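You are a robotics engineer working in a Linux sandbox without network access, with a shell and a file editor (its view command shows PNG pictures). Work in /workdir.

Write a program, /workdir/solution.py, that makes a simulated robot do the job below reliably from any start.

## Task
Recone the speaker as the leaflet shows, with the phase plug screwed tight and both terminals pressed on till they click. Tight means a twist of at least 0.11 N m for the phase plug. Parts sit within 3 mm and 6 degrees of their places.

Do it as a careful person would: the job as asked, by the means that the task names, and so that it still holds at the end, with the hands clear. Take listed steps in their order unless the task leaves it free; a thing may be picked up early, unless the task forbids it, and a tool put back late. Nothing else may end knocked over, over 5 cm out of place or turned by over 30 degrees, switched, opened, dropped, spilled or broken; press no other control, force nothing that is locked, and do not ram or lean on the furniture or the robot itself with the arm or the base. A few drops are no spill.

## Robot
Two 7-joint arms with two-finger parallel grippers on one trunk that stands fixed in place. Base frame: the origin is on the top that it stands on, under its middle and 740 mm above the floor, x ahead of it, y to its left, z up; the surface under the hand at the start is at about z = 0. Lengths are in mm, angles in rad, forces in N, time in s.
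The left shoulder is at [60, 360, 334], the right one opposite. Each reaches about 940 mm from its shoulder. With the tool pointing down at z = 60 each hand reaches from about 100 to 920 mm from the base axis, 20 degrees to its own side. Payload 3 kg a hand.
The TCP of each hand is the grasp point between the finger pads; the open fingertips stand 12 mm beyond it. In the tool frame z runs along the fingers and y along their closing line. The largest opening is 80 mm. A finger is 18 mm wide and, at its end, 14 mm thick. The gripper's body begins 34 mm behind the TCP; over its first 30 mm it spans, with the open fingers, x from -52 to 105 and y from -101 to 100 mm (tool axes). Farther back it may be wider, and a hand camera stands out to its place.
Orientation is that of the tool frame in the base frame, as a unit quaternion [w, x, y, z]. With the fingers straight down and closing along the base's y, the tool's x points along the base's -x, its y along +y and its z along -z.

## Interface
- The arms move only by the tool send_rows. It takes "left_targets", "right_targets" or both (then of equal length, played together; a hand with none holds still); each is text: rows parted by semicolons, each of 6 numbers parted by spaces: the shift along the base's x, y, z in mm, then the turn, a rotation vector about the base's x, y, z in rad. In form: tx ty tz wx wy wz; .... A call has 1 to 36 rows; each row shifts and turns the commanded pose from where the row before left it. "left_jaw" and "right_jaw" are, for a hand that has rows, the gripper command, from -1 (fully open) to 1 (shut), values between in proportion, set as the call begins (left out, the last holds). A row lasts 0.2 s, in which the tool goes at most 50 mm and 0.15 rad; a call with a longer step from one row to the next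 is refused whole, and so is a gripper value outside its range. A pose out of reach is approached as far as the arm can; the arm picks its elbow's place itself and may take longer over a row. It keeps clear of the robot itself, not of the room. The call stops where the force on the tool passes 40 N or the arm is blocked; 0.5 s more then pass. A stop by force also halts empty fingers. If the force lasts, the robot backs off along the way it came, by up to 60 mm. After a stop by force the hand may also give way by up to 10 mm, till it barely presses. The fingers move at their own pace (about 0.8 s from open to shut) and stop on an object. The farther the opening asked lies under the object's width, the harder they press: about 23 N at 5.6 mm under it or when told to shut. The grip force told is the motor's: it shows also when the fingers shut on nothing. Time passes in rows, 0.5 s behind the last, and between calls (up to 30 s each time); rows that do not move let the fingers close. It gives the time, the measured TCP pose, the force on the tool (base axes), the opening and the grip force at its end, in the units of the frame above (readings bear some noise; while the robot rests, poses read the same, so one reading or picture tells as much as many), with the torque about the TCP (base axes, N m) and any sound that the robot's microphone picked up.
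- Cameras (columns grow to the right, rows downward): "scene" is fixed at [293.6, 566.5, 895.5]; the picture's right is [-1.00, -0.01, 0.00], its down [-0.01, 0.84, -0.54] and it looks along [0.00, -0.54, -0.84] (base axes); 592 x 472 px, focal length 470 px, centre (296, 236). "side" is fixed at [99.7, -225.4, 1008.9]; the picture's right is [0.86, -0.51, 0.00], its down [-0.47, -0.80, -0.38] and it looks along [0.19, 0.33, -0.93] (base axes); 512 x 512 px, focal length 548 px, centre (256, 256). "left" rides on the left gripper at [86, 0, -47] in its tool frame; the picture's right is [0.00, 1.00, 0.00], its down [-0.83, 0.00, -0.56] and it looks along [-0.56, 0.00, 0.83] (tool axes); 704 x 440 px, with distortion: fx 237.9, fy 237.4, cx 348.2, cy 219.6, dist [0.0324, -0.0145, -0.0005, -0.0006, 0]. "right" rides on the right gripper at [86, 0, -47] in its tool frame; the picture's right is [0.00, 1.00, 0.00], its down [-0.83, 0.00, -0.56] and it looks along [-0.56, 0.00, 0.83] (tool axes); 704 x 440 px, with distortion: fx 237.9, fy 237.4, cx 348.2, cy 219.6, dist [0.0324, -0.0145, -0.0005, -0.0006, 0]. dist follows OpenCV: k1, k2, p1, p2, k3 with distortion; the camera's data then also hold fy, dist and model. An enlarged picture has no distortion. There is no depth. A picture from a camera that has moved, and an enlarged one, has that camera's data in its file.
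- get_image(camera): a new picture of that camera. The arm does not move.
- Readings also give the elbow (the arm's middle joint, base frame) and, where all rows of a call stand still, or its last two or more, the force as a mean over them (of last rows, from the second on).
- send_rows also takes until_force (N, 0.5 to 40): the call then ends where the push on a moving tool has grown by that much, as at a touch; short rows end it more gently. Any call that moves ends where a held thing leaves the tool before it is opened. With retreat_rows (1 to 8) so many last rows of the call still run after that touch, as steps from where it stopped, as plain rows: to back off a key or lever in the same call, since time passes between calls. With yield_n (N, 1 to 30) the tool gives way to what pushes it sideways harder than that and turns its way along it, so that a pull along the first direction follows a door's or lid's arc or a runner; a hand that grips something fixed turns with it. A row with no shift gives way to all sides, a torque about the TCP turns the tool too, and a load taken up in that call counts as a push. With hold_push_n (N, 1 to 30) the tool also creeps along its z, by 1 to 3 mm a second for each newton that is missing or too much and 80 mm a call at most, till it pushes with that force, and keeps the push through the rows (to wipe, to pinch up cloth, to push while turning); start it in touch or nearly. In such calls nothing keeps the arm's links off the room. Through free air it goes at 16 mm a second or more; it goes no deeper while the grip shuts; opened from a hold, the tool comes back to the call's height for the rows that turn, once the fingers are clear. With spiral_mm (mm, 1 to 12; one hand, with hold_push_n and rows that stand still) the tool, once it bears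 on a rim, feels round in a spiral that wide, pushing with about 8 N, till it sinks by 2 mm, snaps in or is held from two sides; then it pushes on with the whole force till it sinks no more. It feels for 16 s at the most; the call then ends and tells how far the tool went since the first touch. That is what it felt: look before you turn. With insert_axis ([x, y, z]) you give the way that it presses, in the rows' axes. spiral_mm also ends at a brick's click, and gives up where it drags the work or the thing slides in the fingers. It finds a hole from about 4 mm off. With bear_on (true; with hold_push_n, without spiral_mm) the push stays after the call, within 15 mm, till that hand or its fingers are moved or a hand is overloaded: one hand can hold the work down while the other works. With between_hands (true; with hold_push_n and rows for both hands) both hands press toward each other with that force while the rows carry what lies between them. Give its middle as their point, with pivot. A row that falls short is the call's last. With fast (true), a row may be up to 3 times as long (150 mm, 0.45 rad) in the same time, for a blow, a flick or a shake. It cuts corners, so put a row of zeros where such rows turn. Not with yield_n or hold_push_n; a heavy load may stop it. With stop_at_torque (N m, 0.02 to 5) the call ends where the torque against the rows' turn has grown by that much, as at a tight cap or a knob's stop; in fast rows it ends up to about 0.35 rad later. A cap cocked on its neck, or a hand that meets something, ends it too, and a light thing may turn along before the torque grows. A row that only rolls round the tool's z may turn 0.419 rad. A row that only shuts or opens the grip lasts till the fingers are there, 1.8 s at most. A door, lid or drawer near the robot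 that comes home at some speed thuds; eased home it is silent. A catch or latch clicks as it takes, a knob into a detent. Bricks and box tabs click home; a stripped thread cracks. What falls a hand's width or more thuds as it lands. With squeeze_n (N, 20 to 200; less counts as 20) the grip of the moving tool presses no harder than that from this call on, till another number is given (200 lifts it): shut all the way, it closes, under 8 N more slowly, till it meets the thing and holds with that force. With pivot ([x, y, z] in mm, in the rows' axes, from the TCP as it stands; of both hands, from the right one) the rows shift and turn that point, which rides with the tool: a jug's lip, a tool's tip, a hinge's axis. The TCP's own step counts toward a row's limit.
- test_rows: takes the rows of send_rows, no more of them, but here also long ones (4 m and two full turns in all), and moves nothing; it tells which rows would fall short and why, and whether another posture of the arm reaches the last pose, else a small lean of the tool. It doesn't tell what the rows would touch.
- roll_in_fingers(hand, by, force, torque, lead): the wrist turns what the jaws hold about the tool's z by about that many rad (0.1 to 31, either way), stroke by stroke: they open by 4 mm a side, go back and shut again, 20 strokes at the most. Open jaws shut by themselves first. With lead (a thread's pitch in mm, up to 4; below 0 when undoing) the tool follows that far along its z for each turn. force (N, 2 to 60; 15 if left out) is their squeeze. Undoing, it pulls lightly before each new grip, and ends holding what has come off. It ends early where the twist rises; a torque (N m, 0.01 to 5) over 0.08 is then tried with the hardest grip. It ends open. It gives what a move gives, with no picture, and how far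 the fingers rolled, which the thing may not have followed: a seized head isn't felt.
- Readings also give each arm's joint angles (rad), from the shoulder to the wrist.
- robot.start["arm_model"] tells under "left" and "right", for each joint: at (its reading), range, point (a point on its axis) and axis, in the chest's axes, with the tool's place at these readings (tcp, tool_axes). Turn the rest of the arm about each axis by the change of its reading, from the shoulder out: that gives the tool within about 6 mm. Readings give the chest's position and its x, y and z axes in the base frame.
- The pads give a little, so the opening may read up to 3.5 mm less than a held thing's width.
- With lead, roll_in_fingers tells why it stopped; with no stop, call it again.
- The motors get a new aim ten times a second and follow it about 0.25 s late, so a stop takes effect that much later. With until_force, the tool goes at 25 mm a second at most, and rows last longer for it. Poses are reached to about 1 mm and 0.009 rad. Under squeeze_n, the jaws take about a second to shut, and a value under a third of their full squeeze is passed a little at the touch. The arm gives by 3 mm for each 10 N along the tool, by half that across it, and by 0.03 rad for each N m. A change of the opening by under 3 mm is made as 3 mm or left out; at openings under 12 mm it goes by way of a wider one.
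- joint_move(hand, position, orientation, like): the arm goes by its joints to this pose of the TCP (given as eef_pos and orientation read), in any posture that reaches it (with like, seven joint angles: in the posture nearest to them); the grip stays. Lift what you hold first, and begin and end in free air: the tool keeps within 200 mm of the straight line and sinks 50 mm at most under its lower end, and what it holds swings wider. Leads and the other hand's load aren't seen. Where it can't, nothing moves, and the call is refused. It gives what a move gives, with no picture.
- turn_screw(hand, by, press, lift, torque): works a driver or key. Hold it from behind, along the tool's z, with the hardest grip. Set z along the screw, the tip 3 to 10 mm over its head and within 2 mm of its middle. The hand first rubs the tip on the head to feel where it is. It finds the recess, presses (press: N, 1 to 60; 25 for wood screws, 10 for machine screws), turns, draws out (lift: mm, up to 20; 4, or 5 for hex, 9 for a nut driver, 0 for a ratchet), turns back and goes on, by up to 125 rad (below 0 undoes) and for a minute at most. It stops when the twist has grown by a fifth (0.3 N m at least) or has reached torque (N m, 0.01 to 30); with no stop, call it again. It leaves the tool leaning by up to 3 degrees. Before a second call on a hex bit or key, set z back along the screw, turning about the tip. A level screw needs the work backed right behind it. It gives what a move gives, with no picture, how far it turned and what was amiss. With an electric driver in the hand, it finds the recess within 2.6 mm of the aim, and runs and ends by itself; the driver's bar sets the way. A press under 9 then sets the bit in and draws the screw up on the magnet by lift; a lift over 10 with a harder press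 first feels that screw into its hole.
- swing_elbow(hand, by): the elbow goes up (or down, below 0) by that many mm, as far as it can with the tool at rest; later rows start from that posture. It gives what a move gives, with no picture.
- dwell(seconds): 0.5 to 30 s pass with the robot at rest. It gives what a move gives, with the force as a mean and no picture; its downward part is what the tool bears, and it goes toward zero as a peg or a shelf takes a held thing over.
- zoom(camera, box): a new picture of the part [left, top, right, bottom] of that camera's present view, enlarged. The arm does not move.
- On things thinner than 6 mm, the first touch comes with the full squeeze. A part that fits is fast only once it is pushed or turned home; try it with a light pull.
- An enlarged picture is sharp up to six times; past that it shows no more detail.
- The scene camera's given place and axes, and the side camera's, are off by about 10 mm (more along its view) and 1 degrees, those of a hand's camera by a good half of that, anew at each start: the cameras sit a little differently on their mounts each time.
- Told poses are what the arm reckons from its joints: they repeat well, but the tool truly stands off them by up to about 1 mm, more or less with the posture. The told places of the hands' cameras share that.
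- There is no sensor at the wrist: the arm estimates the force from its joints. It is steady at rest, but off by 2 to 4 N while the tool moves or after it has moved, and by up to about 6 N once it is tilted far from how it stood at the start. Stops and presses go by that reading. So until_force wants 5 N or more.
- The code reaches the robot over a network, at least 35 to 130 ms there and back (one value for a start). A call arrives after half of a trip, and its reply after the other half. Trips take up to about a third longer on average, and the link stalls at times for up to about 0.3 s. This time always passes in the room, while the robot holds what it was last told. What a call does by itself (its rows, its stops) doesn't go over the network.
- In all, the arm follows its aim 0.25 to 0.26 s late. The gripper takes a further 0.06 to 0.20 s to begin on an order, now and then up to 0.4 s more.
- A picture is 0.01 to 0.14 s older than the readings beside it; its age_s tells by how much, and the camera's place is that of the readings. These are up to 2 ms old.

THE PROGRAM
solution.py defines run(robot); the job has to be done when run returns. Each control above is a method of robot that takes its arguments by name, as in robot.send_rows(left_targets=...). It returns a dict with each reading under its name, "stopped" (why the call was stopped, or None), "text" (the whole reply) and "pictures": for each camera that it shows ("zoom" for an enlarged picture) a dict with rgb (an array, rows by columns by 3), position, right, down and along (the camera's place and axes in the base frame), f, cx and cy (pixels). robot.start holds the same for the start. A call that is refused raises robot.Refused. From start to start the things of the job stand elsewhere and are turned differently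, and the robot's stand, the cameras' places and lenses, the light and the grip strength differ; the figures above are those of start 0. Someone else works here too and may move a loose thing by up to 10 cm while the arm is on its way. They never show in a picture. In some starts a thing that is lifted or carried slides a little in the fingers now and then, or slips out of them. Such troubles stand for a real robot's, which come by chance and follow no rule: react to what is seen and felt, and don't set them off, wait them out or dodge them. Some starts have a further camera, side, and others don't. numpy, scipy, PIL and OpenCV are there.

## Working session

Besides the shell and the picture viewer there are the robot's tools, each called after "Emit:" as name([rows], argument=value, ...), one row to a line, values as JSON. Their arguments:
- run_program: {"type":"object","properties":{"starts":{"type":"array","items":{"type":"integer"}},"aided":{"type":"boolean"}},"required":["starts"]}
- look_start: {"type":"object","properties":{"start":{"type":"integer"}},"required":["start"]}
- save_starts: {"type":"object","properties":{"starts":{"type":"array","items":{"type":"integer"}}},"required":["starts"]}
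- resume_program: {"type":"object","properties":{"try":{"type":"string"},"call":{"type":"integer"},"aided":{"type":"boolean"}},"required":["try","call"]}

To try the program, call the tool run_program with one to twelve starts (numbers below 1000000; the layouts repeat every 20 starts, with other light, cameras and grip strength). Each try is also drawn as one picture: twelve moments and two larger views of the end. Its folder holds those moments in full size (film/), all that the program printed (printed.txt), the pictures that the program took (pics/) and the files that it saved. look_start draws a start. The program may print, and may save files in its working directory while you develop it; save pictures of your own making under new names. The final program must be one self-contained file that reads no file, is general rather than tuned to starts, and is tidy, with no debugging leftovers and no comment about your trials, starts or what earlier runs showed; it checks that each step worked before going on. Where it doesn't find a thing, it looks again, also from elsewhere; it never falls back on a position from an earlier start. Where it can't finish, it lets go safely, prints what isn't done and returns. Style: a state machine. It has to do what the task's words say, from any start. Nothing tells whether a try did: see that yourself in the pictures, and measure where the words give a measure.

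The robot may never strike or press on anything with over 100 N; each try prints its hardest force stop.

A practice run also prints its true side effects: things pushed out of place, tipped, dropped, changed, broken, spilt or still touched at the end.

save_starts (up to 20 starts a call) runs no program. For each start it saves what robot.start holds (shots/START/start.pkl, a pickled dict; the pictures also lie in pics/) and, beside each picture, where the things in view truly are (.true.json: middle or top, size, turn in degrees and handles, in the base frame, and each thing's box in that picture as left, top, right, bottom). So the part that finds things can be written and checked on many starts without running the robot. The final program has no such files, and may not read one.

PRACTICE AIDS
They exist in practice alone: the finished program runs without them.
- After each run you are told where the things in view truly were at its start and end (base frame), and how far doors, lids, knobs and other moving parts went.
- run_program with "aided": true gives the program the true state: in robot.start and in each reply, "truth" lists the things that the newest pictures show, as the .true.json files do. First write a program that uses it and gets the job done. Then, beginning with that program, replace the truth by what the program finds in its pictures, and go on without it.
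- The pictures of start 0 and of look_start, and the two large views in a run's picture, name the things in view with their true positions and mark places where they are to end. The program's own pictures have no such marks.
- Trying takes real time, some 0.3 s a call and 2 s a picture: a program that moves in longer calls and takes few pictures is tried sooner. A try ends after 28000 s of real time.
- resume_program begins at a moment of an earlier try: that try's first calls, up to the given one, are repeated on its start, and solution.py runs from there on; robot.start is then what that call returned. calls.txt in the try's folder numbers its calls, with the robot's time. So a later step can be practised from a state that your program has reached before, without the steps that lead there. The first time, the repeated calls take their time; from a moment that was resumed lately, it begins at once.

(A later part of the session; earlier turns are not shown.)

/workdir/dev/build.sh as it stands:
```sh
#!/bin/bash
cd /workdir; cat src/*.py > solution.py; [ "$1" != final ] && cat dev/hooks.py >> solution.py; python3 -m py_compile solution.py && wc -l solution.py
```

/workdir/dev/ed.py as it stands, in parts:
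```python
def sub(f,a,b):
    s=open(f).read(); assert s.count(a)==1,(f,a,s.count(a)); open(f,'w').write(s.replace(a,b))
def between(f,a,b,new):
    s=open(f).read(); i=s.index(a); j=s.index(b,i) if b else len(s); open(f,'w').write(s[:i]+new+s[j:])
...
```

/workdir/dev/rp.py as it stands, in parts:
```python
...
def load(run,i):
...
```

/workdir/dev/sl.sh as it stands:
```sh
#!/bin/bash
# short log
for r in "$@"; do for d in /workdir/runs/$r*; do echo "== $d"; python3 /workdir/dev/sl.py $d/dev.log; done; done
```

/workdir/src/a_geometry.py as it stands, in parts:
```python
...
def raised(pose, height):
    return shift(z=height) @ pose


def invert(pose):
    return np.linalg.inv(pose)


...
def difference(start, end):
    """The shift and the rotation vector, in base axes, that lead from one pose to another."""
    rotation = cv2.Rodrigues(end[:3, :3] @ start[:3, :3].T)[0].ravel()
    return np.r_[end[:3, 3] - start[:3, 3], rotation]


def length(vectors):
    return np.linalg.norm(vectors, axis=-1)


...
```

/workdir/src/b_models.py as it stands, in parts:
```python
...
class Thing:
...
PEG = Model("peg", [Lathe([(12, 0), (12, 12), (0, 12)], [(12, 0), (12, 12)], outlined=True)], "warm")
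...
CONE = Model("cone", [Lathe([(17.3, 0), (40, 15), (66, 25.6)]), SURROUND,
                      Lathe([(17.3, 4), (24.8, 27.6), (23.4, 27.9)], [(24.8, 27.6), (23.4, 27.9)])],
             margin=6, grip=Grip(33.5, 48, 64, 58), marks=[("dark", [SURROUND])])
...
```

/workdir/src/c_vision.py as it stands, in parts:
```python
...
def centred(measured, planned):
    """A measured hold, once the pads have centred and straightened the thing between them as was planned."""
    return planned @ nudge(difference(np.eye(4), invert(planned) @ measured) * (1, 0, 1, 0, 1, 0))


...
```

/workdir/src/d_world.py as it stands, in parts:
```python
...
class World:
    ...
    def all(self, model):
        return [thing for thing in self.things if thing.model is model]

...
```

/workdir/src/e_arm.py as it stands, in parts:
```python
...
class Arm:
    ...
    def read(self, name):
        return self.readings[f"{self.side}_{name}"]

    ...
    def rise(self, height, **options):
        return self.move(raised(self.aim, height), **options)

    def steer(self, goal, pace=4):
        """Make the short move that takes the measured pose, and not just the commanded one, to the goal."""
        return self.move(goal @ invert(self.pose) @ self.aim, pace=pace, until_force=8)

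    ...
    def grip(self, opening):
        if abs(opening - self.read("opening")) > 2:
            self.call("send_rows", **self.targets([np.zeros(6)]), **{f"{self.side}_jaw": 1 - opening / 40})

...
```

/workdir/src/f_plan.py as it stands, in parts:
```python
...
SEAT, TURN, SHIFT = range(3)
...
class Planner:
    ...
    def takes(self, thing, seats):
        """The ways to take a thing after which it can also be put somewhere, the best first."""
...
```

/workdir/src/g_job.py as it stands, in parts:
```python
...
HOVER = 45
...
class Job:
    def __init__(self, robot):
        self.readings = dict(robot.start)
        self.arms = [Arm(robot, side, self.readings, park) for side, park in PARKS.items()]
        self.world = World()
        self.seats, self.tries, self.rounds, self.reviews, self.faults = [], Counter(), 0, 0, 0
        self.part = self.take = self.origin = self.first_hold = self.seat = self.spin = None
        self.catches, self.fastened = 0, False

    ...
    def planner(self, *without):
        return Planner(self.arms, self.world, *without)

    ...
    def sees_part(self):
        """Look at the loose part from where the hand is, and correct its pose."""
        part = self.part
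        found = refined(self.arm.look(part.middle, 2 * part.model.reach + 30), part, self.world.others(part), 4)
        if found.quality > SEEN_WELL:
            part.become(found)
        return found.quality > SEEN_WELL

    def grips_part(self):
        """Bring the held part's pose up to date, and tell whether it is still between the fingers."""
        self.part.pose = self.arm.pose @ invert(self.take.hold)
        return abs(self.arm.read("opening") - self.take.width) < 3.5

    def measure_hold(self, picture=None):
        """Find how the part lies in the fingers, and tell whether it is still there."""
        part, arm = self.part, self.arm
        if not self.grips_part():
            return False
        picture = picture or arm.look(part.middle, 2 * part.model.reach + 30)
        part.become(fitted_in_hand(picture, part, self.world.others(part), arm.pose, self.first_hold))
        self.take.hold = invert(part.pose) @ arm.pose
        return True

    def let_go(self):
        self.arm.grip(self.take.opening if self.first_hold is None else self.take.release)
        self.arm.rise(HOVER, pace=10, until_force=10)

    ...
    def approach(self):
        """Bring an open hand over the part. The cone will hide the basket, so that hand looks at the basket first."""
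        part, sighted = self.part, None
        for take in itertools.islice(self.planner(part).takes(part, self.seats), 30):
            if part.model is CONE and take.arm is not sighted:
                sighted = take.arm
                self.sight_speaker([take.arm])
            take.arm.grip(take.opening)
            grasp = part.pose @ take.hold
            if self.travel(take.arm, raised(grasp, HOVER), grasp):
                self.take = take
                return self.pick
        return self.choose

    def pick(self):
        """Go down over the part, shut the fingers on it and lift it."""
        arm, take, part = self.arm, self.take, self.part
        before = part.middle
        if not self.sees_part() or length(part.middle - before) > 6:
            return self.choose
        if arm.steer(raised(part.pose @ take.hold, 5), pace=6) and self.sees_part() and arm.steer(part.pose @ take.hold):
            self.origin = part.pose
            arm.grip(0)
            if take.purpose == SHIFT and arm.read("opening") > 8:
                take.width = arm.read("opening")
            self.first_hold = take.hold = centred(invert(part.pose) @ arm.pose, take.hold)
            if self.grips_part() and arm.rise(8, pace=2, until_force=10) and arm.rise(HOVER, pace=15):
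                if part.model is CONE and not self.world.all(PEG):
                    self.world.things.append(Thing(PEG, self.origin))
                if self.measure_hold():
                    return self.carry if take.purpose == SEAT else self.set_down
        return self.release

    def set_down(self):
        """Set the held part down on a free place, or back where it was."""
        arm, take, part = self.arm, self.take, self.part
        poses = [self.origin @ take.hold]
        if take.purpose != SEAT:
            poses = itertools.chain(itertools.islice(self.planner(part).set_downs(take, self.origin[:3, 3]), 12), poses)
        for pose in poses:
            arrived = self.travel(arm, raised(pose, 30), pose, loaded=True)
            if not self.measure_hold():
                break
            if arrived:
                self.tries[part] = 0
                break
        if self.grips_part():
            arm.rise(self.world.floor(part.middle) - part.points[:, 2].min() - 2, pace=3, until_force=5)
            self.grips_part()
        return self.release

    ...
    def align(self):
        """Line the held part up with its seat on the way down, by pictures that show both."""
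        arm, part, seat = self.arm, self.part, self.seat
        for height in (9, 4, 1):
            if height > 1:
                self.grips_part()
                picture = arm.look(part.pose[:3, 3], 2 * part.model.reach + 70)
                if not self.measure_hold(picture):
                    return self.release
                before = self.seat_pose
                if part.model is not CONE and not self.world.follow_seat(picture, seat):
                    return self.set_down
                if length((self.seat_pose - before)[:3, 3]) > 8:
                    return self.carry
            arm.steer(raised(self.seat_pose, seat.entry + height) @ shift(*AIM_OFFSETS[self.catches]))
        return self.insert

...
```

```bash
cd /workdir; cat dev/ed.py; cat > /tmp/e1.py <<'EOF'
exec(open('dev/ed.py').read())
sub(G, '''        self.seats, self.tries, self.rounds, self.reviews, self.faults = [], Counter(), 0, 0, 0
''', '''        self.seats, self.failures, self.tries, self.rounds, self.reviews, self.faults = [], [], Counter(), 0, 0, 0
''')
sub(G, '''    def let_go(self):
''', '''    def has_failed(self, take):
        """Whether much the same take has come to nothing before."""
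        grasp = self.part.pose @ take.hold
        return any(arm is take.arm and length(difference(pose, grasp) * (1, 1, 1, 30, 30, 30)) < 12
                   for arm, pose in self.failures)

    def let_go(self):
''')
sub(G, '''        for take in itertools.islice(self.planner(part).takes(part, self.seats), 30):
''', '''        takes = itertools.filterfalse(self.has_failed, self.planner(part).takes(part, self.seats))
        for take in itertools.islice(takes, 30):
''')
sub(G, '''                self.take = take
                return self.pick
        return self.choose
''', '''                self.take = take
                return self.pick
        self.failures.clear()
        return self.choose
''')
between(G, '''        before = part.middle
        if not self.sees_part() or''', '''    def set_down(self):''', '''        before, insists = part.middle, self.tries[part] > 1
        self.failures.append((arm, part.pose @ take.hold))
        if not self.sees_part() or length(part.middle - before) > 6:
            return self.choose
        near = arm.steer(raised(part.pose @ take.hold, 5), pace=6) and (self.sees_part() or insists)
        if near and arm.steer(part.pose @ take.hold):
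            self.origin = part.pose
            arm.grip(0)
            if take.purpose == SHIFT and arm.read("opening") > 8:
                take.width = arm.read("opening")
            self.first_hold = take.hold = centred(invert(part.pose) @ arm.pose, take.hold)
            if self.grips_part() and arm.rise(8, pace=2, until_force=10) and arm.rise(HOVER, pace=15):
                if part.model is CONE and not self.world.all(PEG):
                    self.world.things.append(Thing(PEG, self.origin))
                if self.measure_hold():
                    self.failures.pop()
                    return self.carry if take.purpose == SEAT else self.set_down
        return self.release

''')
sub(G, '''                if not self.measure_hold(picture):
                    return self.release
''', '''                if not self.measure_hold(picture):
                    return self.check
''')
sub(G, '''            if not self.grips_part():
                return self.release
            if self.way_left < 1.5:''', '''            if not self.grips_part():
                return self.check
            if self.way_left < 1.5:''')
EOF
python3 /tmp/e1.py; dev/build.sh; sed -n '/def pick/,/def set_down/p' src/g_job.py
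```

```text
def sub(f,a,b):
    s=open(f).read(); assert s.count(a)==1,(f,a,s.count(a)); open(f,'w').write(s.replace(a,b))
def between(f,a,b,new):
    s=open(f).read(); i=s.index(a); j=s.index(b,i) if b else len(s); open(f,'w').write(s[:i]+new+s[j:])
A,B,V,W,R,P,G=['/workdir/src/%s.py'%n for n in 'a_geometry b_models c_vision d_world e_arm f_plan g_job'.split()]
H='/workdir/dev/hooks.py'
1749 solution.py
    def pick(self):
        """Go down over the part, shut the fingers on it and lift it."""
        arm, take, part = self.arm, self.take, self.part
        before, insists = part.middle, self.tries[part] > 1
        self.failures.append((arm, part.pose @ take.hold))
        if not self.sees_part() or length(part.middle - before) > 6:
            return self.choose
        near = arm.steer(raised(part.pose @ take.hold, 5), pace=6) and (self.sees_part() or insists)
        if near and arm.steer(part.pose @ take.hold):
            self.origin = part.pose
            arm.grip(0)
            if take.purpose == SHIFT and arm.read("opening") > 8:
                take.width = arm.read("opening")
            self.first_hold = take.hold = centred(invert(part.pose) @ arm.pose, take.hold)
            if self.grips_part() and arm.rise(8, pace=2, until_force=10) and arm.rise(HOVER, pace=15):
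                if part.model is CONE and not self.world.all(PEG):
                    self.world.things.append(Thing(PEG, self.origin))
                if self.measure_hold():
                    self.failures.pop()
                    return self.carry if take.purpose == SEAT else self.set_down
        return self.release

    def set_down(self):
```

Emit:
run_program(starts=[201,205,207,208,210,212,213,214,216,217,218,219], aided=true)

```text
start 201: the program ran to its end; ended at 975 s after 608 calls; force stops 0; side effects: none; picture: runs/026_start201/film.png
truly, at the start (base frame, mm): voice coil middle [260.0, 228.0, 30.0], turned -90.0 degrees; yellow spider middle [414.0, -124.0, 11.0], turned -90.0 degrees; paper cone middle [367.0, 328.0, 20.0], turned -90.0 degrees; cork gasket middle [442.0, -240.0, 11.0], turned -90.0 degrees; cork gasket middle [388.0, -240.0, 11.0], turned -90.0 degrees; cork gasket middle [334.0, -240.0, 11.0], turned -90.0 degrees; cork gasket middle [280.0, -240.0, 11.0], turned -90.0 degrees; phase plug middle [246.0, 360.0, 18.0], turned 75.0 degrees; red terminal middle [241.0, -145.0, 13.0], turned 179.0 degrees; black terminal middle [169.0, -210.0, 8.0], turned 104.0 degrees; recone leaflet middle [607.0, 15.0, 133.0], turned -92.0 degrees; green parts tray middle [345.0, 310.0, 9.0], turned -90.0 degrees; speaker basket middle [340.0, 65.0, 43.0], turned -90.0 degrees; cream parts tray middle [354.0, -186.0, 7.0], turned -90.0 degrees; red grille cloth middle [436.0, 557.0, 21.0], its own corners [[453.0, 646.0, 1.0], [517.0, 549.0, 1.0], [337.0, 503.0, 1.0], [368.0, 551.0, 37.0]], 23% lying open
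truly, at the end (base frame, mm): voice coil middle [357.0, 66.0, 37.0], turned -108.0 degrees; yellow spider middle [357.0, 65.0, 50.0], turned -80.0 degrees; paper cone middle [357.0, 67.0, 71.0], turned -100.0 degrees; cork gasket middle [285.0, 66.0, 88.0], turned 91.0 degrees; cork gasket middle [429.0, 66.0, 88.0], turned -90.0 degrees; cork gasket middle [358.0, 139.0, 88.0], turned -1.0 degrees; cork gasket middle [358.0, -6.0, 88.0], turned 180.0 degrees; phase plug middle [357.0, 65.0, 82.0], turned -35.0 degrees; red terminal middle [246.0, 45.0, 44.0], turned -121.0 degrees; black terminal middle [246.0, 85.0, 44.0], turned 180.0 degrees; red grille cloth middle [436.0, 557.0, 21.0], its own corners [[453.0, 646.0, 1.0], [517.0, 549.0, 1.0], [337.0, 503.0, 1.0], [368.0, 551.0, 37.0]], 23% lying open; green parts tray middle [345.0, 310.0, 9.0], turned -90.0 degrees; cream parts tray middle [354.0, -186.0, 7.0], turned -90.0 degrees

start 205: the program ran to its end; ended at 992 s after 604 calls; force stops 0; side effects: none; picture: runs/026_start205/film.png
truly, at the start (base frame, mm): voice coil middle [260.0, 228.0, 30.0], turned -90.0 degrees; yellow spider middle [421.0, -133.0, 11.0], turned -91.0 degrees; paper cone middle [367.0, 328.0, 20.0], turned -90.0 degrees; cork gasket middle [447.0, -249.0, 11.0], turned -91.0 degrees; cork gasket middle [393.0, -248.0, 11.0], turned -91.0 degrees; cork gasket middle [339.0, -247.0, 11.0], turned -91.0 degrees; cork gasket middle [285.0, -246.0, 11.0], turned -91.0 degrees; phase plug middle [266.0, 335.0, 18.0], turned 29.0 degrees; red terminal middle [253.0, -163.0, 13.0], turned 75.0 degrees; black terminal middle [175.0, -133.0, 8.0], turned 67.0 degrees; recone leaflet middle [610.0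, 75.0, 133.0], turned -90.0 degrees; cream parts tray middle [360.0, -193.0, 7.0], turned -91.0 degrees; speaker basket middle [340.0, 65.0, 43.0], turned -90.0 degrees; green parts tray middle [345.0, 310.0, 9.0], turned -90.0 degrees
truly, at the end (base frame, mm): voice coil middle [357.0, 65.0, 37.0], turned -110.0 degrees; yellow spider middle [357.0, 66.0, 50.0], turned -72.0 degrees; paper cone middle [358.0, 65.0, 71.0], turned -100.0 degrees; cork gasket middle [358.0, -8.0, 88.0], turned -180.0 degrees; cork gasket middle [285.0, 65.0, 88.0], turned 89.0 degrees; cork gasket middle [429.0, 64.0, 88.0], turned -90.0 degrees; cork gasket middle [358.0, 137.0, 88.0], turned -1.0 degrees; phase plug middle [357.0, 65.0, 82.0], turned -126.0 degrees; red terminal middle [246.0, 46.0, 44.0], turned -4.0 degrees; black terminal middle [246.0, 86.0, 44.0], turned -179.0 degrees; red grille cloth middle [436.0, 557.0, 21.0], its own corners [[453.0, 646.0, 1.0], [517.0, 550.0, 1.0], [337.0, 503.0, 1.0], [367.0, 551.0, 37.0]], 23% lying open; green parts tray middle [345.0, 310.0, 9.0], turned -90.0 degrees; cream parts tray middle [360.0, -193.0, 7.0], turned -91.0 degrees

start 207: the program ran to its end; ended at 779 s after 473 calls; force stops 0; side effects: none; picture: runs/026_start207/film.png
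truly, at the start (base frame, mm): voice coil middle [260.0, 228.0, 30.0], turned -90.0 degrees; yellow spider middle [429.0, -126.0, 11.0], turned -94.0 degrees; paper cone middle [367.0, 328.0, 20.0], turned -90.0 degrees; cork gasket middle [449.0, -244.0, 11.0], turned -94.0 degrees; cork gasket middle [395.0, -240.0, 11.0], turned -94.0 degrees; cork gasket middle [341.0, -236.0, 11.0], turned -94.0 degrees; cork gasket middle [287.0, -233.0, 11.0], turned -94.0 degrees; phase plug middle [253.0, 298.0, 36.0], turned -90.0 degrees; red terminal middle [132.0, -152.0, 8.0], turned 78.0 degrees; black terminal middle [170.0, -210.0, 8.0], turned -131.0 degrees; recone leaflet middle [610.0, 75.0, 133.0], turned -90.0 degrees; cream parts tray middle [365.0, -184.0, 7.0], turned -94.0 degrees; green parts tray middle [345.0, 310.0, 9.0], turned -90.0 degrees; speaker basket middle [340.0, 65.0, 43.0], turned -90.0 degrees
truly, at the end (base frame, mm): voice coil middle [357.0, 64.0, 37.0], turned -109.0 degrees; yellow spider middle [358.0, 64.0, 50.0], turned -84.0 degrees; paper cone middle [357.0, 64.0, 71.0], turned -100.0 degrees; cork gasket middle [285.0, 65.0, 88.0], turned 88.0 degrees; cork gasket middle [429.0, 63.0, 88.0], turned -91.0 degrees; cork gasket middle [357.0, 136.0, 88.0], turned -1.0 degrees; cork gasket middle [355.0, -8.0, 88.0], turned 179.0 degrees; phase plug middle [357.0, 64.0, 82.0], turned -122.0 degrees; red terminal middle [245.0, 46.0, 44.0], turned -72.0 degrees; black terminal middle [246.0, 86.0, 44.0], turned -122.0 degrees; red grille cloth middle [436.0, 557.0, 21.0], its own corners [[453.0, 646.0, 1.0], [517.0, 549.0, 1.0], [337.0, 503.0, 1.0], [368.0, 551.0, 37.0]], 23% lying open; green parts tray middle [345.0, 310.0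, 9.0], turned -90.0 degrees; cream parts tray middle [365.0, -184.0, 7.0], turned -94.0 degrees; recone leaflet middle [610.0, 75.0, 133.0], turned -90.0 degrees

start 208: the program ran to its end; ended at 905 s after 535 calls; force stops 0; side effects: none; picture: runs/026_start208/film.png
truly, at the start (base frame, mm): voice coil middle [260.0, 228.0, 30.0], turned -90.0 degrees; yellow spider middle [418.0, -136.0, 11.0], turned -97.0 degrees; paper cone middle [367.0, 328.0, 20.0], turned -90.0 degrees; cork gasket middle [432.0, -255.0, 11.0], turned -97.0 degrees; cork gasket middle [378.0, -248.0, 11.0], turned -97.0 degrees; cork gasket middle [325.0, -242.0, 11.0], turned -97.0 degrees; cork gasket middle [271.0, -235.0, 11.0], turned -97.0 degrees; phase plug middle [239.0, 337.0, 18.0], turned -96.0 degrees; red terminal middle [159.0, -181.0, 8.0], turned -75.0 degrees; black terminal middle [267.0, -135.0, 13.0], turned 26.0 degrees; recone leaflet middle [610.0, 75.0, 133.0], turned -90.0 degrees; cream parts tray middle [351.0, -190.0, 7.0], turned -97.0 degrees; speaker basket middle [340.0, 65.0, 43.0], turned -90.0 degrees; green parts tray middle [345.0, 310.0, 9.0], turned -90.0 degrees
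truly, at the end (base frame, mm): voice coil middle [356.0, 64.0, 37.0], turned -110.0 degrees; yellow spider middle [356.0, 65.0, 50.0], turned -78.0 degrees; paper cone middle [355.0, 64.0, 71.0], turned -100.0 degrees; cork gasket middle [284.0, 66.0, 88.0], turned 88.0 degrees; cork gasket middle [427.0, 63.0, 88.0], turned -91.0 degrees; cork gasket middle [358.0, 136.0, 88.0], turned -2.0 degrees; cork gasket middle [354.0, -8.0, 88.0], turned 178.0 degrees; phase plug middle [356.0, 65.0, 82.0], turned -13.0 degrees; red terminal middle [245.0, 46.0, 44.0], turned -49.0 degrees; black terminal middle [246.0, 86.0, 44.0], turned -142.0 degrees; red grille cloth middle [436.0, 557.0, 21.0], its own corners [[453.0, 646.0, 1.0], [517.0, 550.0, 1.0], [337.0, 503.0, 1.0], [367.0, 551.0, 37.0]], 23% lying open; green parts tray middle [345.0, 310.0, 9.0], turned -90.0 degrees; cream parts tray middle [351.0, -190.0, 7.0], turned -97.0 degrees; recone leaflet middle [610.0, 75.0, 133.0], turned -90.0 degrees

start 210: the program ran to its end; ended at 879 s after 523 calls; force stops 0; side effects: none; picture: runs/026_start210/film.png
truly, at the start (base frame, mm): voice coil middle [260.0, 228.0, 30.0], turned -90.0 degrees; yellow spider middle [405.0, -128.0, 11.0], turned -90.0 degrees; paper cone middle [367.0, 328.0, 20.0], turned -90.0 degrees; cork gasket middle [433.0, -244.0, 11.0], turned -90.0 degrees; cork gasket middle [379.0, -244.0, 11.0], turned -90.0 degrees; cork gasket middle [325.0, -244.0, 11.0], turned -90.0 degrees; cork gasket middle [271.0, -244.0, 11.0], turned -90.0 degrees; phase plug middle [253.0, 298.0, 36.0], turned -90.0 degrees; red terminal middle [148.0, -116.0, 8.0], turned -63.0 degrees; black terminal middle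 [199.0, -105.0, 8.0], turned 144.0 degrees; recone leaflet middle [599.0, 73.0, 133.0], turned -89.0 degrees; cream parts tray middle [345.0, -190.0, 7.0], turned -90.0 degrees; speaker basket middle [340.0, 65.0, 43.0], turned -90.0 degrees; green parts tray middle [345.0, 310.0, 9.0], turned -90.0 degrees
truly, at the end (base frame, mm): voice coil middle [356.0, 65.0, 37.0], turned -106.0 degrees; yellow spider middle [357.0, 65.0, 50.0], turned -79.0 degrees; paper cone middle [355.0, 65.0, 71.0], turned -98.0 degrees; cork gasket middle [284.0, 66.0, 88.0], turned 89.0 degrees; cork gasket middle [427.0, 65.0, 88.0], turned -90.0 degrees; cork gasket middle [356.0, 136.0, 88.0], turned 0.0 degrees; cork gasket middle [355.0, -8.0, 88.0], turned 179.0 degrees; phase plug middle [357.0, 65.0, 82.0], turned -121.0 degrees; red terminal middle [246.0, 45.0, 44.0], turned -1.0 degrees; black terminal middle [245.0, 85.0, 44.0], turned -110.0 degrees; red grille cloth middle [436.0, 557.0, 21.0], its own corners [[453.0, 646.0, 1.0], [517.0, 550.0, 1.0], [337.0, 503.0, 1.0], [367.0, 551.0, 37.0]], 23% lying open; green parts tray middle [345.0, 310.0, 9.0], turned -90.0 degrees; cream parts tray middle [345.0, -190.0, 7.0], turned -90.0 degrees

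start 212: the program ran to its end; ended at 496 s after 331 calls; force stops 0; side effects: none; picture: runs/026_start212/film.png
truly, at the start (base frame, mm): voice coil middle [260.0, 228.0, 30.0], turned -90.0 degrees; yellow spider middle [405.0, -128.0, 11.0], turned -90.0 degrees; paper cone middle [395.0, 284.0, 20.0], turned -166.0 degrees; cork gasket middle [433.0, -244.0, 11.0], turned -90.0 degrees; cork gasket middle [379.0, -244.0, 11.0], turned -90.0 degrees; cork gasket middle [325.0, -244.0, 11.0], turned -90.0 degrees; cork gasket middle [271.0, -244.0, 11.0], turned -90.0 degrees; phase plug middle [245.0, 319.0, 18.0], turned 70.0 degrees; red terminal middle [119.0, -90.0, 8.0], turned 82.0 degrees; black terminal middle [171.0, -153.0, 8.0], turned 73.0 degrees; recone leaflet middle [610.0, 75.0, 133.0], turned -90.0 degrees; green parts tray middle [345.0, 310.0, 9.0], turned -90.0 degrees; speaker basket middle [340.0, 65.0, 43.0], turned -90.0 degrees; cream parts tray middle [345.0, -190.0, 7.0], turned -90.0 degrees; red grille cloth middle [436.0, 557.0, 21.0], its own corners [[453.0, 646.0, 1.0], [517.0, 550.0, 1.0], [337.0, 503.0, 1.0], [367.0, 551.0, 37.0]], 23% lying open
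truly, at the end (base frame, mm): voice coil middle [357.0, 64.0, 37.0], turned -110.0 degrees; yellow spider middle [356.0, 64.0, 50.0], turned -80.0 degrees; paper cone middle [357.0, 64.0, 71.0], turned 164.0 degrees; cork gasket middle [285.0, 67.0, 88.0], turned 90.0 degrees; cork gasket middle [429.0, 65.0, 88.0], turned -90.0 degrees; cork gasket middle [357.0, -7.0, 88.0], turned 180.0 degrees; cork gasket middle [357.0, 137.0, 88.0], turned 0.0 degrees; phase plug middle [244.0, 319.0, 18.0], turned 164.0 degrees; red terminal middle [119.0, -90.0, 8.0], turned 82.0 degrees; black terminal middle [171.0, -153.0, 8.0], turned 73.0 degrees; red grille cloth middle [436.0, 557.0, 21.0], its own corners [[453.0, 646.0, 1.0], [517.0, 550.0, 1.0], [337.0, 503.0, 1.0], [367.0, 551.0, 37.0]], 23% lying open; green parts tray middle [345.0, 310.0, 9.0], turned -90.0 degrees; cream parts tray middle [345.0, -190.0, 7.0], turned -90.0 degrees
Not done: phase plug, black terminal, red terminal

start 213: the program ran to its end; ended at 9 s after 7 calls; force stops 0; side effects: none; picture: runs/026_start213/film.png
truly, at the start (base frame, mm): voice coil middle [250.0, 117.0, 30.0], turned -90.0 degrees; yellow spider middle [294.0, -218.0, 11.0], turned 0.0 degrees; paper cone middle [357.0, 216.0, 20.0], turned -90.0 degrees; cork gasket middle [446.0, -249.0, 11.0], turned 85.0 degrees; cork gasket middle [379.0, -344.0, 11.0], turned -90.0 degrees; cork gasket middle [325.0, -344.0, 11.0], turned -90.0 degrees; cork gasket middle [271.0, -344.0, 11.0], turned -90.0 degrees; phase plug middle [259.0, 220.0, 18.0], turned 3.0 degrees; red terminal middle [211.0, -207.0, 8.0], turned -179.0 degrees; black terminal middle [174.0, -278.0, 8.0], turned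 -79.0 degrees; recone leaflet middle [609.0, 14.0, 133.0], turned -90.0 degrees; speaker basket middle [341.0, -35.0, 43.0], turned -90.0 degrees; cream parts tray middle [345.0, -290.0, 7.0], turned -90.0 degrees; green parts tray middle [335.0, 198.0, 9.0], turned -90.0 degrees
truly, at the end (base frame, mm): voice coil middle [250.0, 117.0, 30.0], turned -90.0 degrees; yellow spider middle [294.0, -218.0, 11.0], turned 0.0 degrees; paper cone middle [357.0, 216.0, 20.0], turned -90.0 degrees; cork gasket middle [446.0, -249.0, 11.0], turned 85.0 degrees; cork gasket middle [379.0, -344.0, 11.0], turned -90.0 degrees; cork gasket middle [325.0, -344.0, 11.0], turned -90.0 degrees; cork gasket middle [271.0, -344.0, 11.0], turned -90.0 degrees; phase plug middle [259.0, 220.0, 18.0], turned 3.0 degrees; red terminal middle [211.0, -207.0, 8.0], turned -179.0 degrees; black terminal middle [174.0, -278.0, 8.0], turned -79.0 degrees; red grille cloth middle [436.0, 457.0, 21.0], its own corners [[453.0, 546.0, 1.0], [517.0, 450.0, 1.0], [337.0, 403.0, 1.0], [367.0, 451.0, 37.0]], 23% lying open; cream parts tray middle [345.0, -290.0, 7.0], turned -90.0 degrees
Not done: voice coil, spider, cone, gasket, gasket, gasket, gasket, phase plug, black terminal, red terminal

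start 214: the program ran to its end; ended at 944 s after 588 calls; force stops 0; side effects: none; picture: runs/026_start214/film.png
truly, at the start (base frame, mm): voice coil middle [262.0, 219.0, 30.0], turned -89.0 degrees; yellow spider middle [422.0, -132.0, 11.0], turned -98.0 degrees; paper cone middle [367.0, 322.0, 20.0], turned -89.0 degrees; cork gasket middle [434.0, -251.0, 11.0], turned -98.0 degrees; cork gasket middle [380.0, -243.0, 11.0], turned -98.0 degrees; cork gasket middle [327.0, -236.0, 11.0], turned -98.0 degrees; cork gasket middle [251.0, -224.0, 11.0], turned 110.0 degrees; phase plug middle [253.0, 261.0, 18.0], turned -50.0 degrees; red terminal middle [162.0, -113.0, 8.0], turned 80.0 degrees; black terminal middle [252.0, -124.0, 13.0], turned -96.0 degrees; recone leaflet middle [610.0, 75.0, 133.0], turned -90.0 degrees; cream parts tray middle [354.0, -185.0, 7.0], turned -98.0 degrees; green parts tray middle [345.0, 303.0, 9.0], turned -89.0 degrees; speaker basket middle [340.0, 65.0, 43.0], turned -90.0 degrees
truly, at the end (base frame, mm): voice coil middle [357.0, 64.0, 37.0], turned -109.0 degrees; yellow spider middle [357.0, 64.0, 50.0], turned -69.0 degrees; paper cone middle [357.0, 64.0, 71.0], turned -90.0 degrees; cork gasket middle [429.0, 63.0, 88.0], turned -91.0 degrees; cork gasket middle [356.0, -8.0, 88.0], turned 179.0 degrees; cork gasket middle [359.0, 136.0, 88.0], turned 0.0 degrees; cork gasket middle [285.0, 66.0, 88.0], turned 89.0 degrees; phase plug middle [357.0, 64.0, 82.0], turned 54.0 degrees; red terminal middle [245.0, 46.0, 44.0], turned -81.0 degrees; black terminal middle [246.0, 86.0, 44.0], turned -128.0 degrees; red grille cloth middle [436.0, 557.0, 21.0], its own corners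 [[453.0, 646.0, 1.0], [517.0, 549.0, 1.0], [337.0, 503.0, 1.0], [368.0, 551.0, 37.0]], 23% lying open; green parts tray middle [345.0, 303.0, 9.0], turned -89.0 degrees; cream parts tray middle [354.0, -185.0, 7.0], turned -98.0 degrees

start 216: the program ran to its end; ended at 1094 s after 653 calls; force stops 0; side effects: none; picture: runs/026_start216/film.png
truly, at the start (base frame, mm): voice coil middle [208.0, 227.0, 30.0], turned -87.0 degrees; yellow spider middle [358.0, -121.0, 11.0], turned -94.0 degrees; paper cone middle [345.0, 277.0, 20.0], turned 1.0 degrees; cork gasket middle [379.0, -239.0, 11.0], turned -94.0 degrees; cork gasket middle [325.0, -235.0, 11.0], turned -94.0 degrees; cork gasket middle [271.0, -232.0, 11.0], turned -94.0 degrees; cork gasket middle [217.0, -228.0, 11.0], turned -94.0 degrees; phase plug middle [197.0, 296.0, 36.0], turned -87.0 degrees; red terminal middle [202.0, -95.0, 13.0], turned 168.0 degrees; black terminal middle [126.0, -115.0, 8.0], turned 72.0 degrees; recone leaflet middle [553.0, 58.0, 133.0], turned -93.0 degrees; cream parts tray middle [294.0, -179.0, 7.0], turned -94.0 degrees; speaker basket middle [290.0, 65.0, 43.0], turned -90.0 degrees; red grille cloth middle [386.0, 557.0, 21.0], its own corners [[403.0, 646.0, 1.0], [467.0, 549.0, 1.0], [287.0, 503.0, 1.0], [318.0, 551.0, 37.0]], 23% lying open
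truly, at the end (base frame, mm): voice coil middle [307.0, 64.0, 37.0], turned -99.0 degrees; yellow spider middle [307.0, 64.0, 50.0], turned -94.0 degrees; paper cone middle [306.0, 65.0, 71.0], turned 0.0 degrees; cork gasket middle [307.0, 137.0, 88.0], turned -1.0 degrees; cork gasket middle [235.0, 67.0, 88.0], turned 89.0 degrees; cork gasket middle [305.0, -7.0, 88.0], turned 178.0 degrees; cork gasket middle [379.0, 64.0, 88.0], turned -91.0 degrees; phase plug middle [307.0, 64.0, 82.0], turned 177.0 degrees; red terminal middle [195.0, 47.0, 44.0], turned -59.0 degrees; black terminal middle [196.0, 87.0, 44.0], turned -147.0 degrees; red grille cloth middle [386.0, 557.0, 21.0], its own corners [[403.0, 646.0, 1.0], [467.0, 549.0, 1.0], [287.0, 503.0, 1.0], [318.0, 551.0, 37.0]], 23% lying open; green parts tray middle [288.0, 314.0, 9.0], turned -87.0 degrees

start 217: the program ran to its end; ended at 867 s after 513 calls; force stops 0; side effects: none; picture: runs/026_start217/film.png
truly, at the start (base frame, mm): voice coil middle [260.0, 228.0, 30.0], turned -90.0 degrees; yellow spider middle [418.0, -113.0, 11.0], turned -89.0 degrees; paper cone middle [367.0, 328.0, 20.0], turned -90.0 degrees; cork gasket middle [448.0, -229.0, 11.0], turned -89.0 degrees; cork gasket middle [394.0, -229.0, 11.0], turned -89.0 degrees; cork gasket middle [340.0, -230.0, 11.0], turned -89.0 degrees; cork gasket middle [286.0, -231.0, 11.0], turned -89.0 degrees; phase plug middle [253.0, 298.0, 36.0], turned -90.0 degrees; red terminal middle [170.0, -112.0, 8.0], turned -144.0 degrees; black terminal middle [196.0, -167.0, 8.0], turned 41.0 degrees; recone leaflet middle [599.0, 67.0, 133.0], turned -90.0 degrees; green parts tray middle [345.0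, 310.0, 9.0], turned -90.0 degrees; red grille cloth middle [436.0, 557.0, 21.0], its own corners [[453.0, 646.0, 1.0], [517.0, 549.0, 1.0], [337.0, 503.0, 1.0], [368.0, 551.0, 37.0]], 23% lying open; speaker basket middle [340.0, 65.0, 43.0], turned -90.0 degrees
truly, at the end (base frame, mm): voice coil middle [357.0, 65.0, 37.0], turned -111.0 degrees; yellow spider middle [358.0, 65.0, 50.0], turned -90.0 degrees; paper cone middle [357.0, 65.0, 71.0], turned -91.0 degrees; cork gasket middle [284.0, 66.0, 88.0], turned 89.0 degrees; cork gasket middle [429.0, 62.0, 88.0], turned -92.0 degrees; cork gasket middle [358.0, 136.0, 88.0], turned -1.0 degrees; cork gasket middle [355.0, -7.0, 88.0], turned 178.0 degrees; phase plug middle [357.0, 64.0, 82.0], turned -121.0 degrees; red terminal middle [245.0, 46.0, 44.0], turned -90.0 degrees; black terminal middle [246.0, 86.0, 44.0], turned -136.0 degrees; red grille cloth middle [436.0, 557.0, 21.0], its own corners [[453.0, 646.0, 1.0], [517.0, 549.0, 1.0], [337.0, 503.0, 1.0], [368.0, 551.0, 37.0]], 23% lying open; green parts tray middle [345.0, 310.0, 9.0], turned -90.0 degrees; cream parts tray middle [359.0, -176.0, 7.0], turned -89.0 degrees

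start 218: the program ran to its end; ended at 1059 s after 603 calls; force stops 0; side effects: none; picture: runs/026_start218/film.png
truly, at the start (base frame, mm): voice coil middle [249.0, 223.0, 30.0], turned -93.0 degrees; yellow spider middle [416.0, -124.0, 11.0], turned -95.0 degrees; paper cone middle [362.0, 317.0, 20.0], turned -93.0 degrees; cork gasket middle [433.0, -242.0, 11.0], turned -95.0 degrees; cork gasket middle [380.0, -237.0, 11.0], turned -95.0 degrees; cork gasket middle [326.0, -232.0, 11.0], turned -95.0 degrees; cork gasket middle [272.0, -227.0, 11.0], turned -95.0 degrees; phase plug middle [246.0, 293.0, 36.0], turned -93.0 degrees; red terminal middle [127.0, -92.0, 8.0], turned -156.0 degrees; black terminal middle [157.0, -187.0, 8.0], turned 158.0 degrees; recone leaflet middle [605.0, 85.0, 133.0], turned -89.0 degrees; speaker basket middle [340.0, 65.0, 43.0], turned -90.0 degrees; green parts tray middle [339.0, 300.0, 9.0], turned -93.0 degrees; cream parts tray middle [351.0, -180.0, 7.0], turned -95.0 degrees
truly, at the end (base frame, mm): voice coil middle [357.0, 63.0, 37.0], turned -113.0 degrees; yellow spider middle [358.0, 64.0, 50.0], turned -100.0 degrees; paper cone middle [357.0, 63.0, 71.0], turned -95.0 degrees; cork gasket middle [285.0, 66.0, 88.0], turned 89.0 degrees; cork gasket middle [429.0, 62.0, 88.0], turned -92.0 degrees; cork gasket middle [356.0, -9.0, 88.0], turned 179.0 degrees; cork gasket middle [358.0, 135.0, 88.0], turned -1.0 degrees; phase plug middle [357.0, 64.0, 82.0], turned -143.0 degrees; red terminal middle [246.0, 46.0, 44.0], turned -128.0 degrees; black terminal middle [246.0, 86.0, 44.0], turned 157.0 degrees; red grille cloth middle [436.0, 557.0, 21.0], its own corners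 [[453.0, 646.0, 1.0], [517.0, 549.0, 1.0], [337.0, 503.0, 1.0], [368.0, 551.0, 37.0]], 23% lying open; green parts tray middle [339.0, 300.0, 9.0], turned -93.0 degrees; cream parts tray middle [351.0, -180.0, 7.0], turned -95.0 degrees; recone leaflet middle [605.0, 85.0, 133.0], turned -89.0 degrees

start 219: the program ran to its end; ended at 9 s after 7 calls; force stops 0; side effects: none; picture: runs/026_start219/film.png
truly, at the start (base frame, mm): voice coil middle [258.0, 123.0, 30.0], turned -86.0 degrees; yellow spider middle [394.0, -211.0, 11.0], turned -91.0 degrees; paper cone middle [357.0, 231.0, 20.0], turned -86.0 degrees; cork gasket middle [421.0, -327.0, 11.0], turned -91.0 degrees; cork gasket middle [367.0, -326.0, 11.0], turned -91.0 degrees; cork gasket middle [313.0, -326.0, 11.0], turned -91.0 degrees; cork gasket middle [259.0, -325.0, 11.0], turned -91.0 degrees; phase plug middle [246.0, 193.0, 36.0], turned -86.0 degrees; red terminal middle [260.0, -207.0, 13.0], turned -36.0 degrees; black terminal middle [108.0, -190.0, 8.0], turned 133.0 degrees; recone leaflet middle [596.0, 54.0, 133.0], turned -90.0 degrees; speaker basket middle [341.0, -35.0, 43.0], turned -90.0 degrees; cream parts tray middle [333.0, -272.0, 7.0], turned -91.0 degrees
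truly, at the end (base frame, mm): voice coil middle [258.0, 123.0, 30.0], turned -86.0 degrees; yellow spider middle [394.0, -211.0, 11.0], turned -91.0 degrees; paper cone middle [357.0, 231.0, 20.0], turned -86.0 degrees; cork gasket middle [421.0, -327.0, 11.0], turned -91.0 degrees; cork gasket middle [367.0, -326.0, 11.0], turned -91.0 degrees; cork gasket middle [313.0, -326.0, 11.0], turned -91.0 degrees; cork gasket middle [259.0, -325.0, 11.0], turned -91.0 degrees; phase plug middle [246.0, 193.0, 36.0], turned -86.0 degrees; red terminal middle [260.0, -207.0, 13.0], turned -36.0 degrees; black terminal middle [108.0, -190.0, 8.0], turned 133.0 degrees; red grille cloth middle [436.0, 457.0, 21.0], its own corners [[453.0, 546.0, 1.0], [517.0, 450.0, 1.0], [337.0, 403.0, 1.0], [367.0, 451.0, 37.0]], 23% lying open; cream parts tray middle [333.0, -272.0, 7.0], turned -91.0 degrees
Not done: voice coil, spider, cone, gasket, gasket, gasket, gasket, phase plug, black terminal, red terminal
```

```bash
cd /workdir; dev/sl.sh 026 | cut -c1-700; cat runs/026_start213/dev.log | cut -c1-300
```

```text
== /workdir/runs/026_start201
vc@75 R / s@128 R / c@176 R | L ; L ; Sl ca NO-speaker down rel ; L ; Sr ca[17.9]a[17.2]a[17.4]a[-1.2] ok / pp@468<0~4?> Xr down rel ; Tr down rel ; Sr ca[-0.4] scr[-6.5!] / bt@718 Tl down rel ; Tl NO-sees / rt@778 Xl down rel ; Tl down rel ; Sl ca[-0.5] pr[-1.8!] / bt@903 Sr ca[-1.0] pr[-2.5!] REVIEW ok ok ok ok FINISH
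== /workdir/runs/026_start205
vc@74 Sr ca[64.5]a[0.2] ok / s@146 R / c@193 R | Sl NO-sees rel ; L ; L ; R ; R / pp@428 Xr down rel ; Tl NO-sees rel ; Tl down {0.0 stopped in row 3 (left hand): the held thing left the tool; the commanded pose is now}~ NO-hold rel ; Tr down rel ; Sr ca[0.5] scr[-4.5!] / bt@715 Tl NO-sees rel / rt@749 Tl down rel ; Sl ca[-0.4] pr[-1.6!] / bt@845 Xl down rel ; Tl down rel ; Sr ca[-0.5] pr[-1.7!] REVIEW ok ok ok ok FINISH
== /workdir/runs/026_start207
vc@75 R / s@128 R / c@162 R | L ; L ; L ; R / pp@367 Sr ca[0.9] scr[-3.5!] / bt@522 Xl down rel ; Tl down rel ; Tl NO-sees / rt@620 Tl down rel ; Sl ca[-0.3] pr[-2.2!] / bt@709 Sr ca[-0.4] pr[-1.5!] REVIEW ok ok ok ok FINISH
== /workdir/runs/026_start208
vc@79 R / s@135 R / c@184 R | L ; L ; L ; R / pp@408 Xr down<1~11?> rel ; Tr down rel ; Sr ca[0.7] scr[-2.8!] / bt@637 Tl down rel ; Tl NO-sees / rt@704 Xl down rel ; Tl down rel ; Sl ca[-0.3] pr[-1.5!] / bt@832 Sr ca[-0.5] pr[-1.8!] REVIEW ok ok ok ok FINISH
== /workdir/runs/026_start210
vc@78 R / s@133 R / c@182 R | L ; L ; L ; Sr NO-sees rel ; R / pp@421 Sr ca[46.9]a[0.6] scr[4.6!] / bt@594 Xl down rel ; Tl down rel ; Sr ca[-0.2] pr[-1.6!] / rt@734 Xl down rel ; Tl down rel ; Sl ca[-0.6] pr[-2.0!] REVIEW ok ok ok ok FINISH
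== /workdir/runs/026_start212
vc@77 R / s@132 R / c@180 L | L ; L ; L ; R / pp@392 ; ; ;~ ; ;~ ; ;~ ; ;~ ; ;~ ; ;~ GIVE_UP FINISH
== /workdir/runs/026_start213
~~~ GIVE_UP FINISH~
== /workdir/runs/026_start214
vc@75 R / s@130 R / c@164 R | R ; R ; L ; L / pp@371<5~14?> Xr down rel ; Tr down rel ; Sr ca[0.0] scr[-4.7!] / bt@623 Xl down rel ; Tl down rel ; Sr c down rel ; Sr ca[25.9]a[-0.9] pr[-2.3!] / rt@824 Tl down rel ; Sl ca[-1.1] pr[-2.0!] REVIEW ok ok ok ok FINISH
== /workdir/runs/026_start216
vc@87 R / s@146 R / c@194 R | L ; Sl ca[0.6] NOTSIT ; R ; L ; R / pp@467<4~0?> Xr down?? rel ; Sr ca[0.5] scr[-5.4!] / bt@667 Tl down rel ; Xl down rel ; Tl NO-sees / rt@778 Xl down rel ; Tl down rel ; Sl ca[-0.7] pr[-1.7!] / bt@919 Xl down rel ; Xl down rel ; Sr ca[26.1]a[26.0]a[26.0]a[-1.3] pr[-2.5!] REVIEW ok ok ok ok FINISH
== /workdir/runs/026_start217
vc@76 R / s@130 R / c@178 R | L ; L ; L ; R / pp@392 Sr ca[0.3] scr[-3.9!] / bt@549 Tl NO-sees rel / rt@581<24~0?> Xl down rel ; Tl down rel ; Sl ca[-0.2] pr[-1.5!] / bt@726 Xl down rel ; Tl down rel ; Sr ca[-0.4] pr[-3.3!] REVIEW ok ok ok ok FINISH
== /workdir/runs/026_start218
vc@75 R / s@129 R / c@177 R | L ; L ; Sl ca[0.7] NOTSIT ; R ; R / pp@429~ {45.5 None ['the right forearm leant on something, up to 6 N']} Sr ca[0.5] scr[-2.7!] / bt@584 Tl down rel ; Sr ca[-0.8] pr[-1.9!] / rt@684~~~ Tr down rel ;~~~ Tr down~ rel ;~~~ Tr down rel ;~~~ Tr down rel ;~~~ Tr down rel ; Sr ca[-1.0] pr[-2.3!] REVIEW ok ok ok ok FINISH
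== /workdir/runs/026_start219
~~~ GIVE_UP FINISH~
SURVEY t=0 cpu=0  
    no travel r (330.0 -110.0 270.0 h0 t30)
    no travel r (300.0 40.0 270.0 h0 t30)
    no travel r (400.0 -200.0 270.0 h0 t30)
GIVE_UP t=7 cpu=1  
FINISH t=7 cpu=1  
    no travel r (535.0 -355.0 345.0 h0 t0)
```

```bash
cd /workdir; python3 - <<'EOF'
import pickle,glob
for i in range(20):
    s=pickle.load(open(f'shots/{i}/start.pkl','rb'))
    print(i,s['left_eef_pos'],s['right_eef_pos'])
EOF
grep -n "" runs/026_start212/dev.log | awk '/INSPECT t=392/{g=1} g' | head -24 | cut -c1-220
```

```text
0 [529.0, 183.5, 299.3] [590.1, -286.0, 265.8]
1 [621.9, 274.3, 275.5] [470.6, -232.4, 367.5]
2 [610.5, 305.1, 362.2] [505.2, -241.5, 261.4]
3 [590.2, 249.8, 292.3] [546.2, -255.9, 281.5]
4 [515.2, 297.8, 284.9] [502.1, -176.6, 265.6]
5 [521.1, 204.5, 278.2] [580.5, -286.3, 310.8]
6 [587.2, 316.3, 278.5] [517.1, -253.9, 325.0]
7 [544.4, 177.2, 310.5] [541.1, -211.7, 318.3]
8 [573.9, 170.5, 272.5] [590.7, -330.6, 300.1]
9 [522.3, 286.5, 366.7] [589.6, -195.7, 315.7]
10 [522.8, 204.7, 279.4] [567.8, -231.5, 312.8]
11 [534.1, 261.2, 293.0] [635.7, -236.3, 339.6]
12 [591.6, 256.7, 327.4] [596.8, -285.0, 282.0]
13 [554.1, 83.1, 280.5] [411.4, -379.4, 356.3]
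14 [590.0, 192.2, 300.9] [550.8, -286.9, 273.8]
15 [614.1, 113.5, 306.5] [514.5, -294.4, 309.9]
16 [616.6, 222.5, 366.6] [578.4, -294.8, 303.8]
17 [613.7, 297.8, 266.3] [655.8, -189.8, 287.2]
18 [543.2, 279.1, 340.2] [580.0, -239.7, 280.2]
19 [676.8, 28.0, 308.4] [446.7, -371.4, 347.0]
223:INSPECT t=392 cpu=50 phase plug 
224:    pic 71 r (248.5 300.2 129.3 h100 t3)
225:    pic 72 r (248.5 300.2 129.3 h100 t3)
226:  pin True phase p[243.9 318.1  18. ] z[28 96  0] q0.89 err[-0.1 -0.9 -0. ] tilt90
227:APPROACH t=403 cpu=52 phase plug 
228:INSPECT t=403 cpu=52 phase plug 
229:    pic 73 r (253.1 268.8 146.1 h100 t-6)
230:    pic 74 r (253.1 268.8 146.1 h100 t-6)
231:  pin True phase p[244.1 317.7  17.9] z[28 96  0] q0.87 err[ 0.1 -1.3 -0.1] tilt90
232:APPROACH t=410 cpu=53 phase plug 
233:INSPECT t=410 cpu=53 phase plug 
234:    pic 75 r (247.2 299.1 130.3 h101 t3)
235:    pic 76 r (247.2 299.1 130.3 h101 t3)
236:  pin True phase p[244.2 317.6  17.9] z[28 96  0] q0.89 err[ 0.2 -1.4 -0.1] tilt90
237:APPROACH t=416 cpu=55 phase plug 
238:INSPECT t=416 cpu=55 phase plug 
239:    no travel r (246.3 300.7 128.4 h100 t2)
240:    pic 77 r (253.1 267.1 145.6 h100 t-6)
241:    pic 78 r (253.1 267.1 145.6 h100 t-6)
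242:  pin True phase p[244.1 317.8  18. ] z[28 96  0] q0.88 err[ 0.1 -1.2 -0. ] tilt90
243:APPROACH t=423 cpu=56 phase plug 
244:INSPECT t=423 cpu=56 phase plug 
245:    pic 79 r (247.3 299.3 129.6 h100 t3)
246:    pic 80 r (247.3 299.3 129.6 h100 t3)
```

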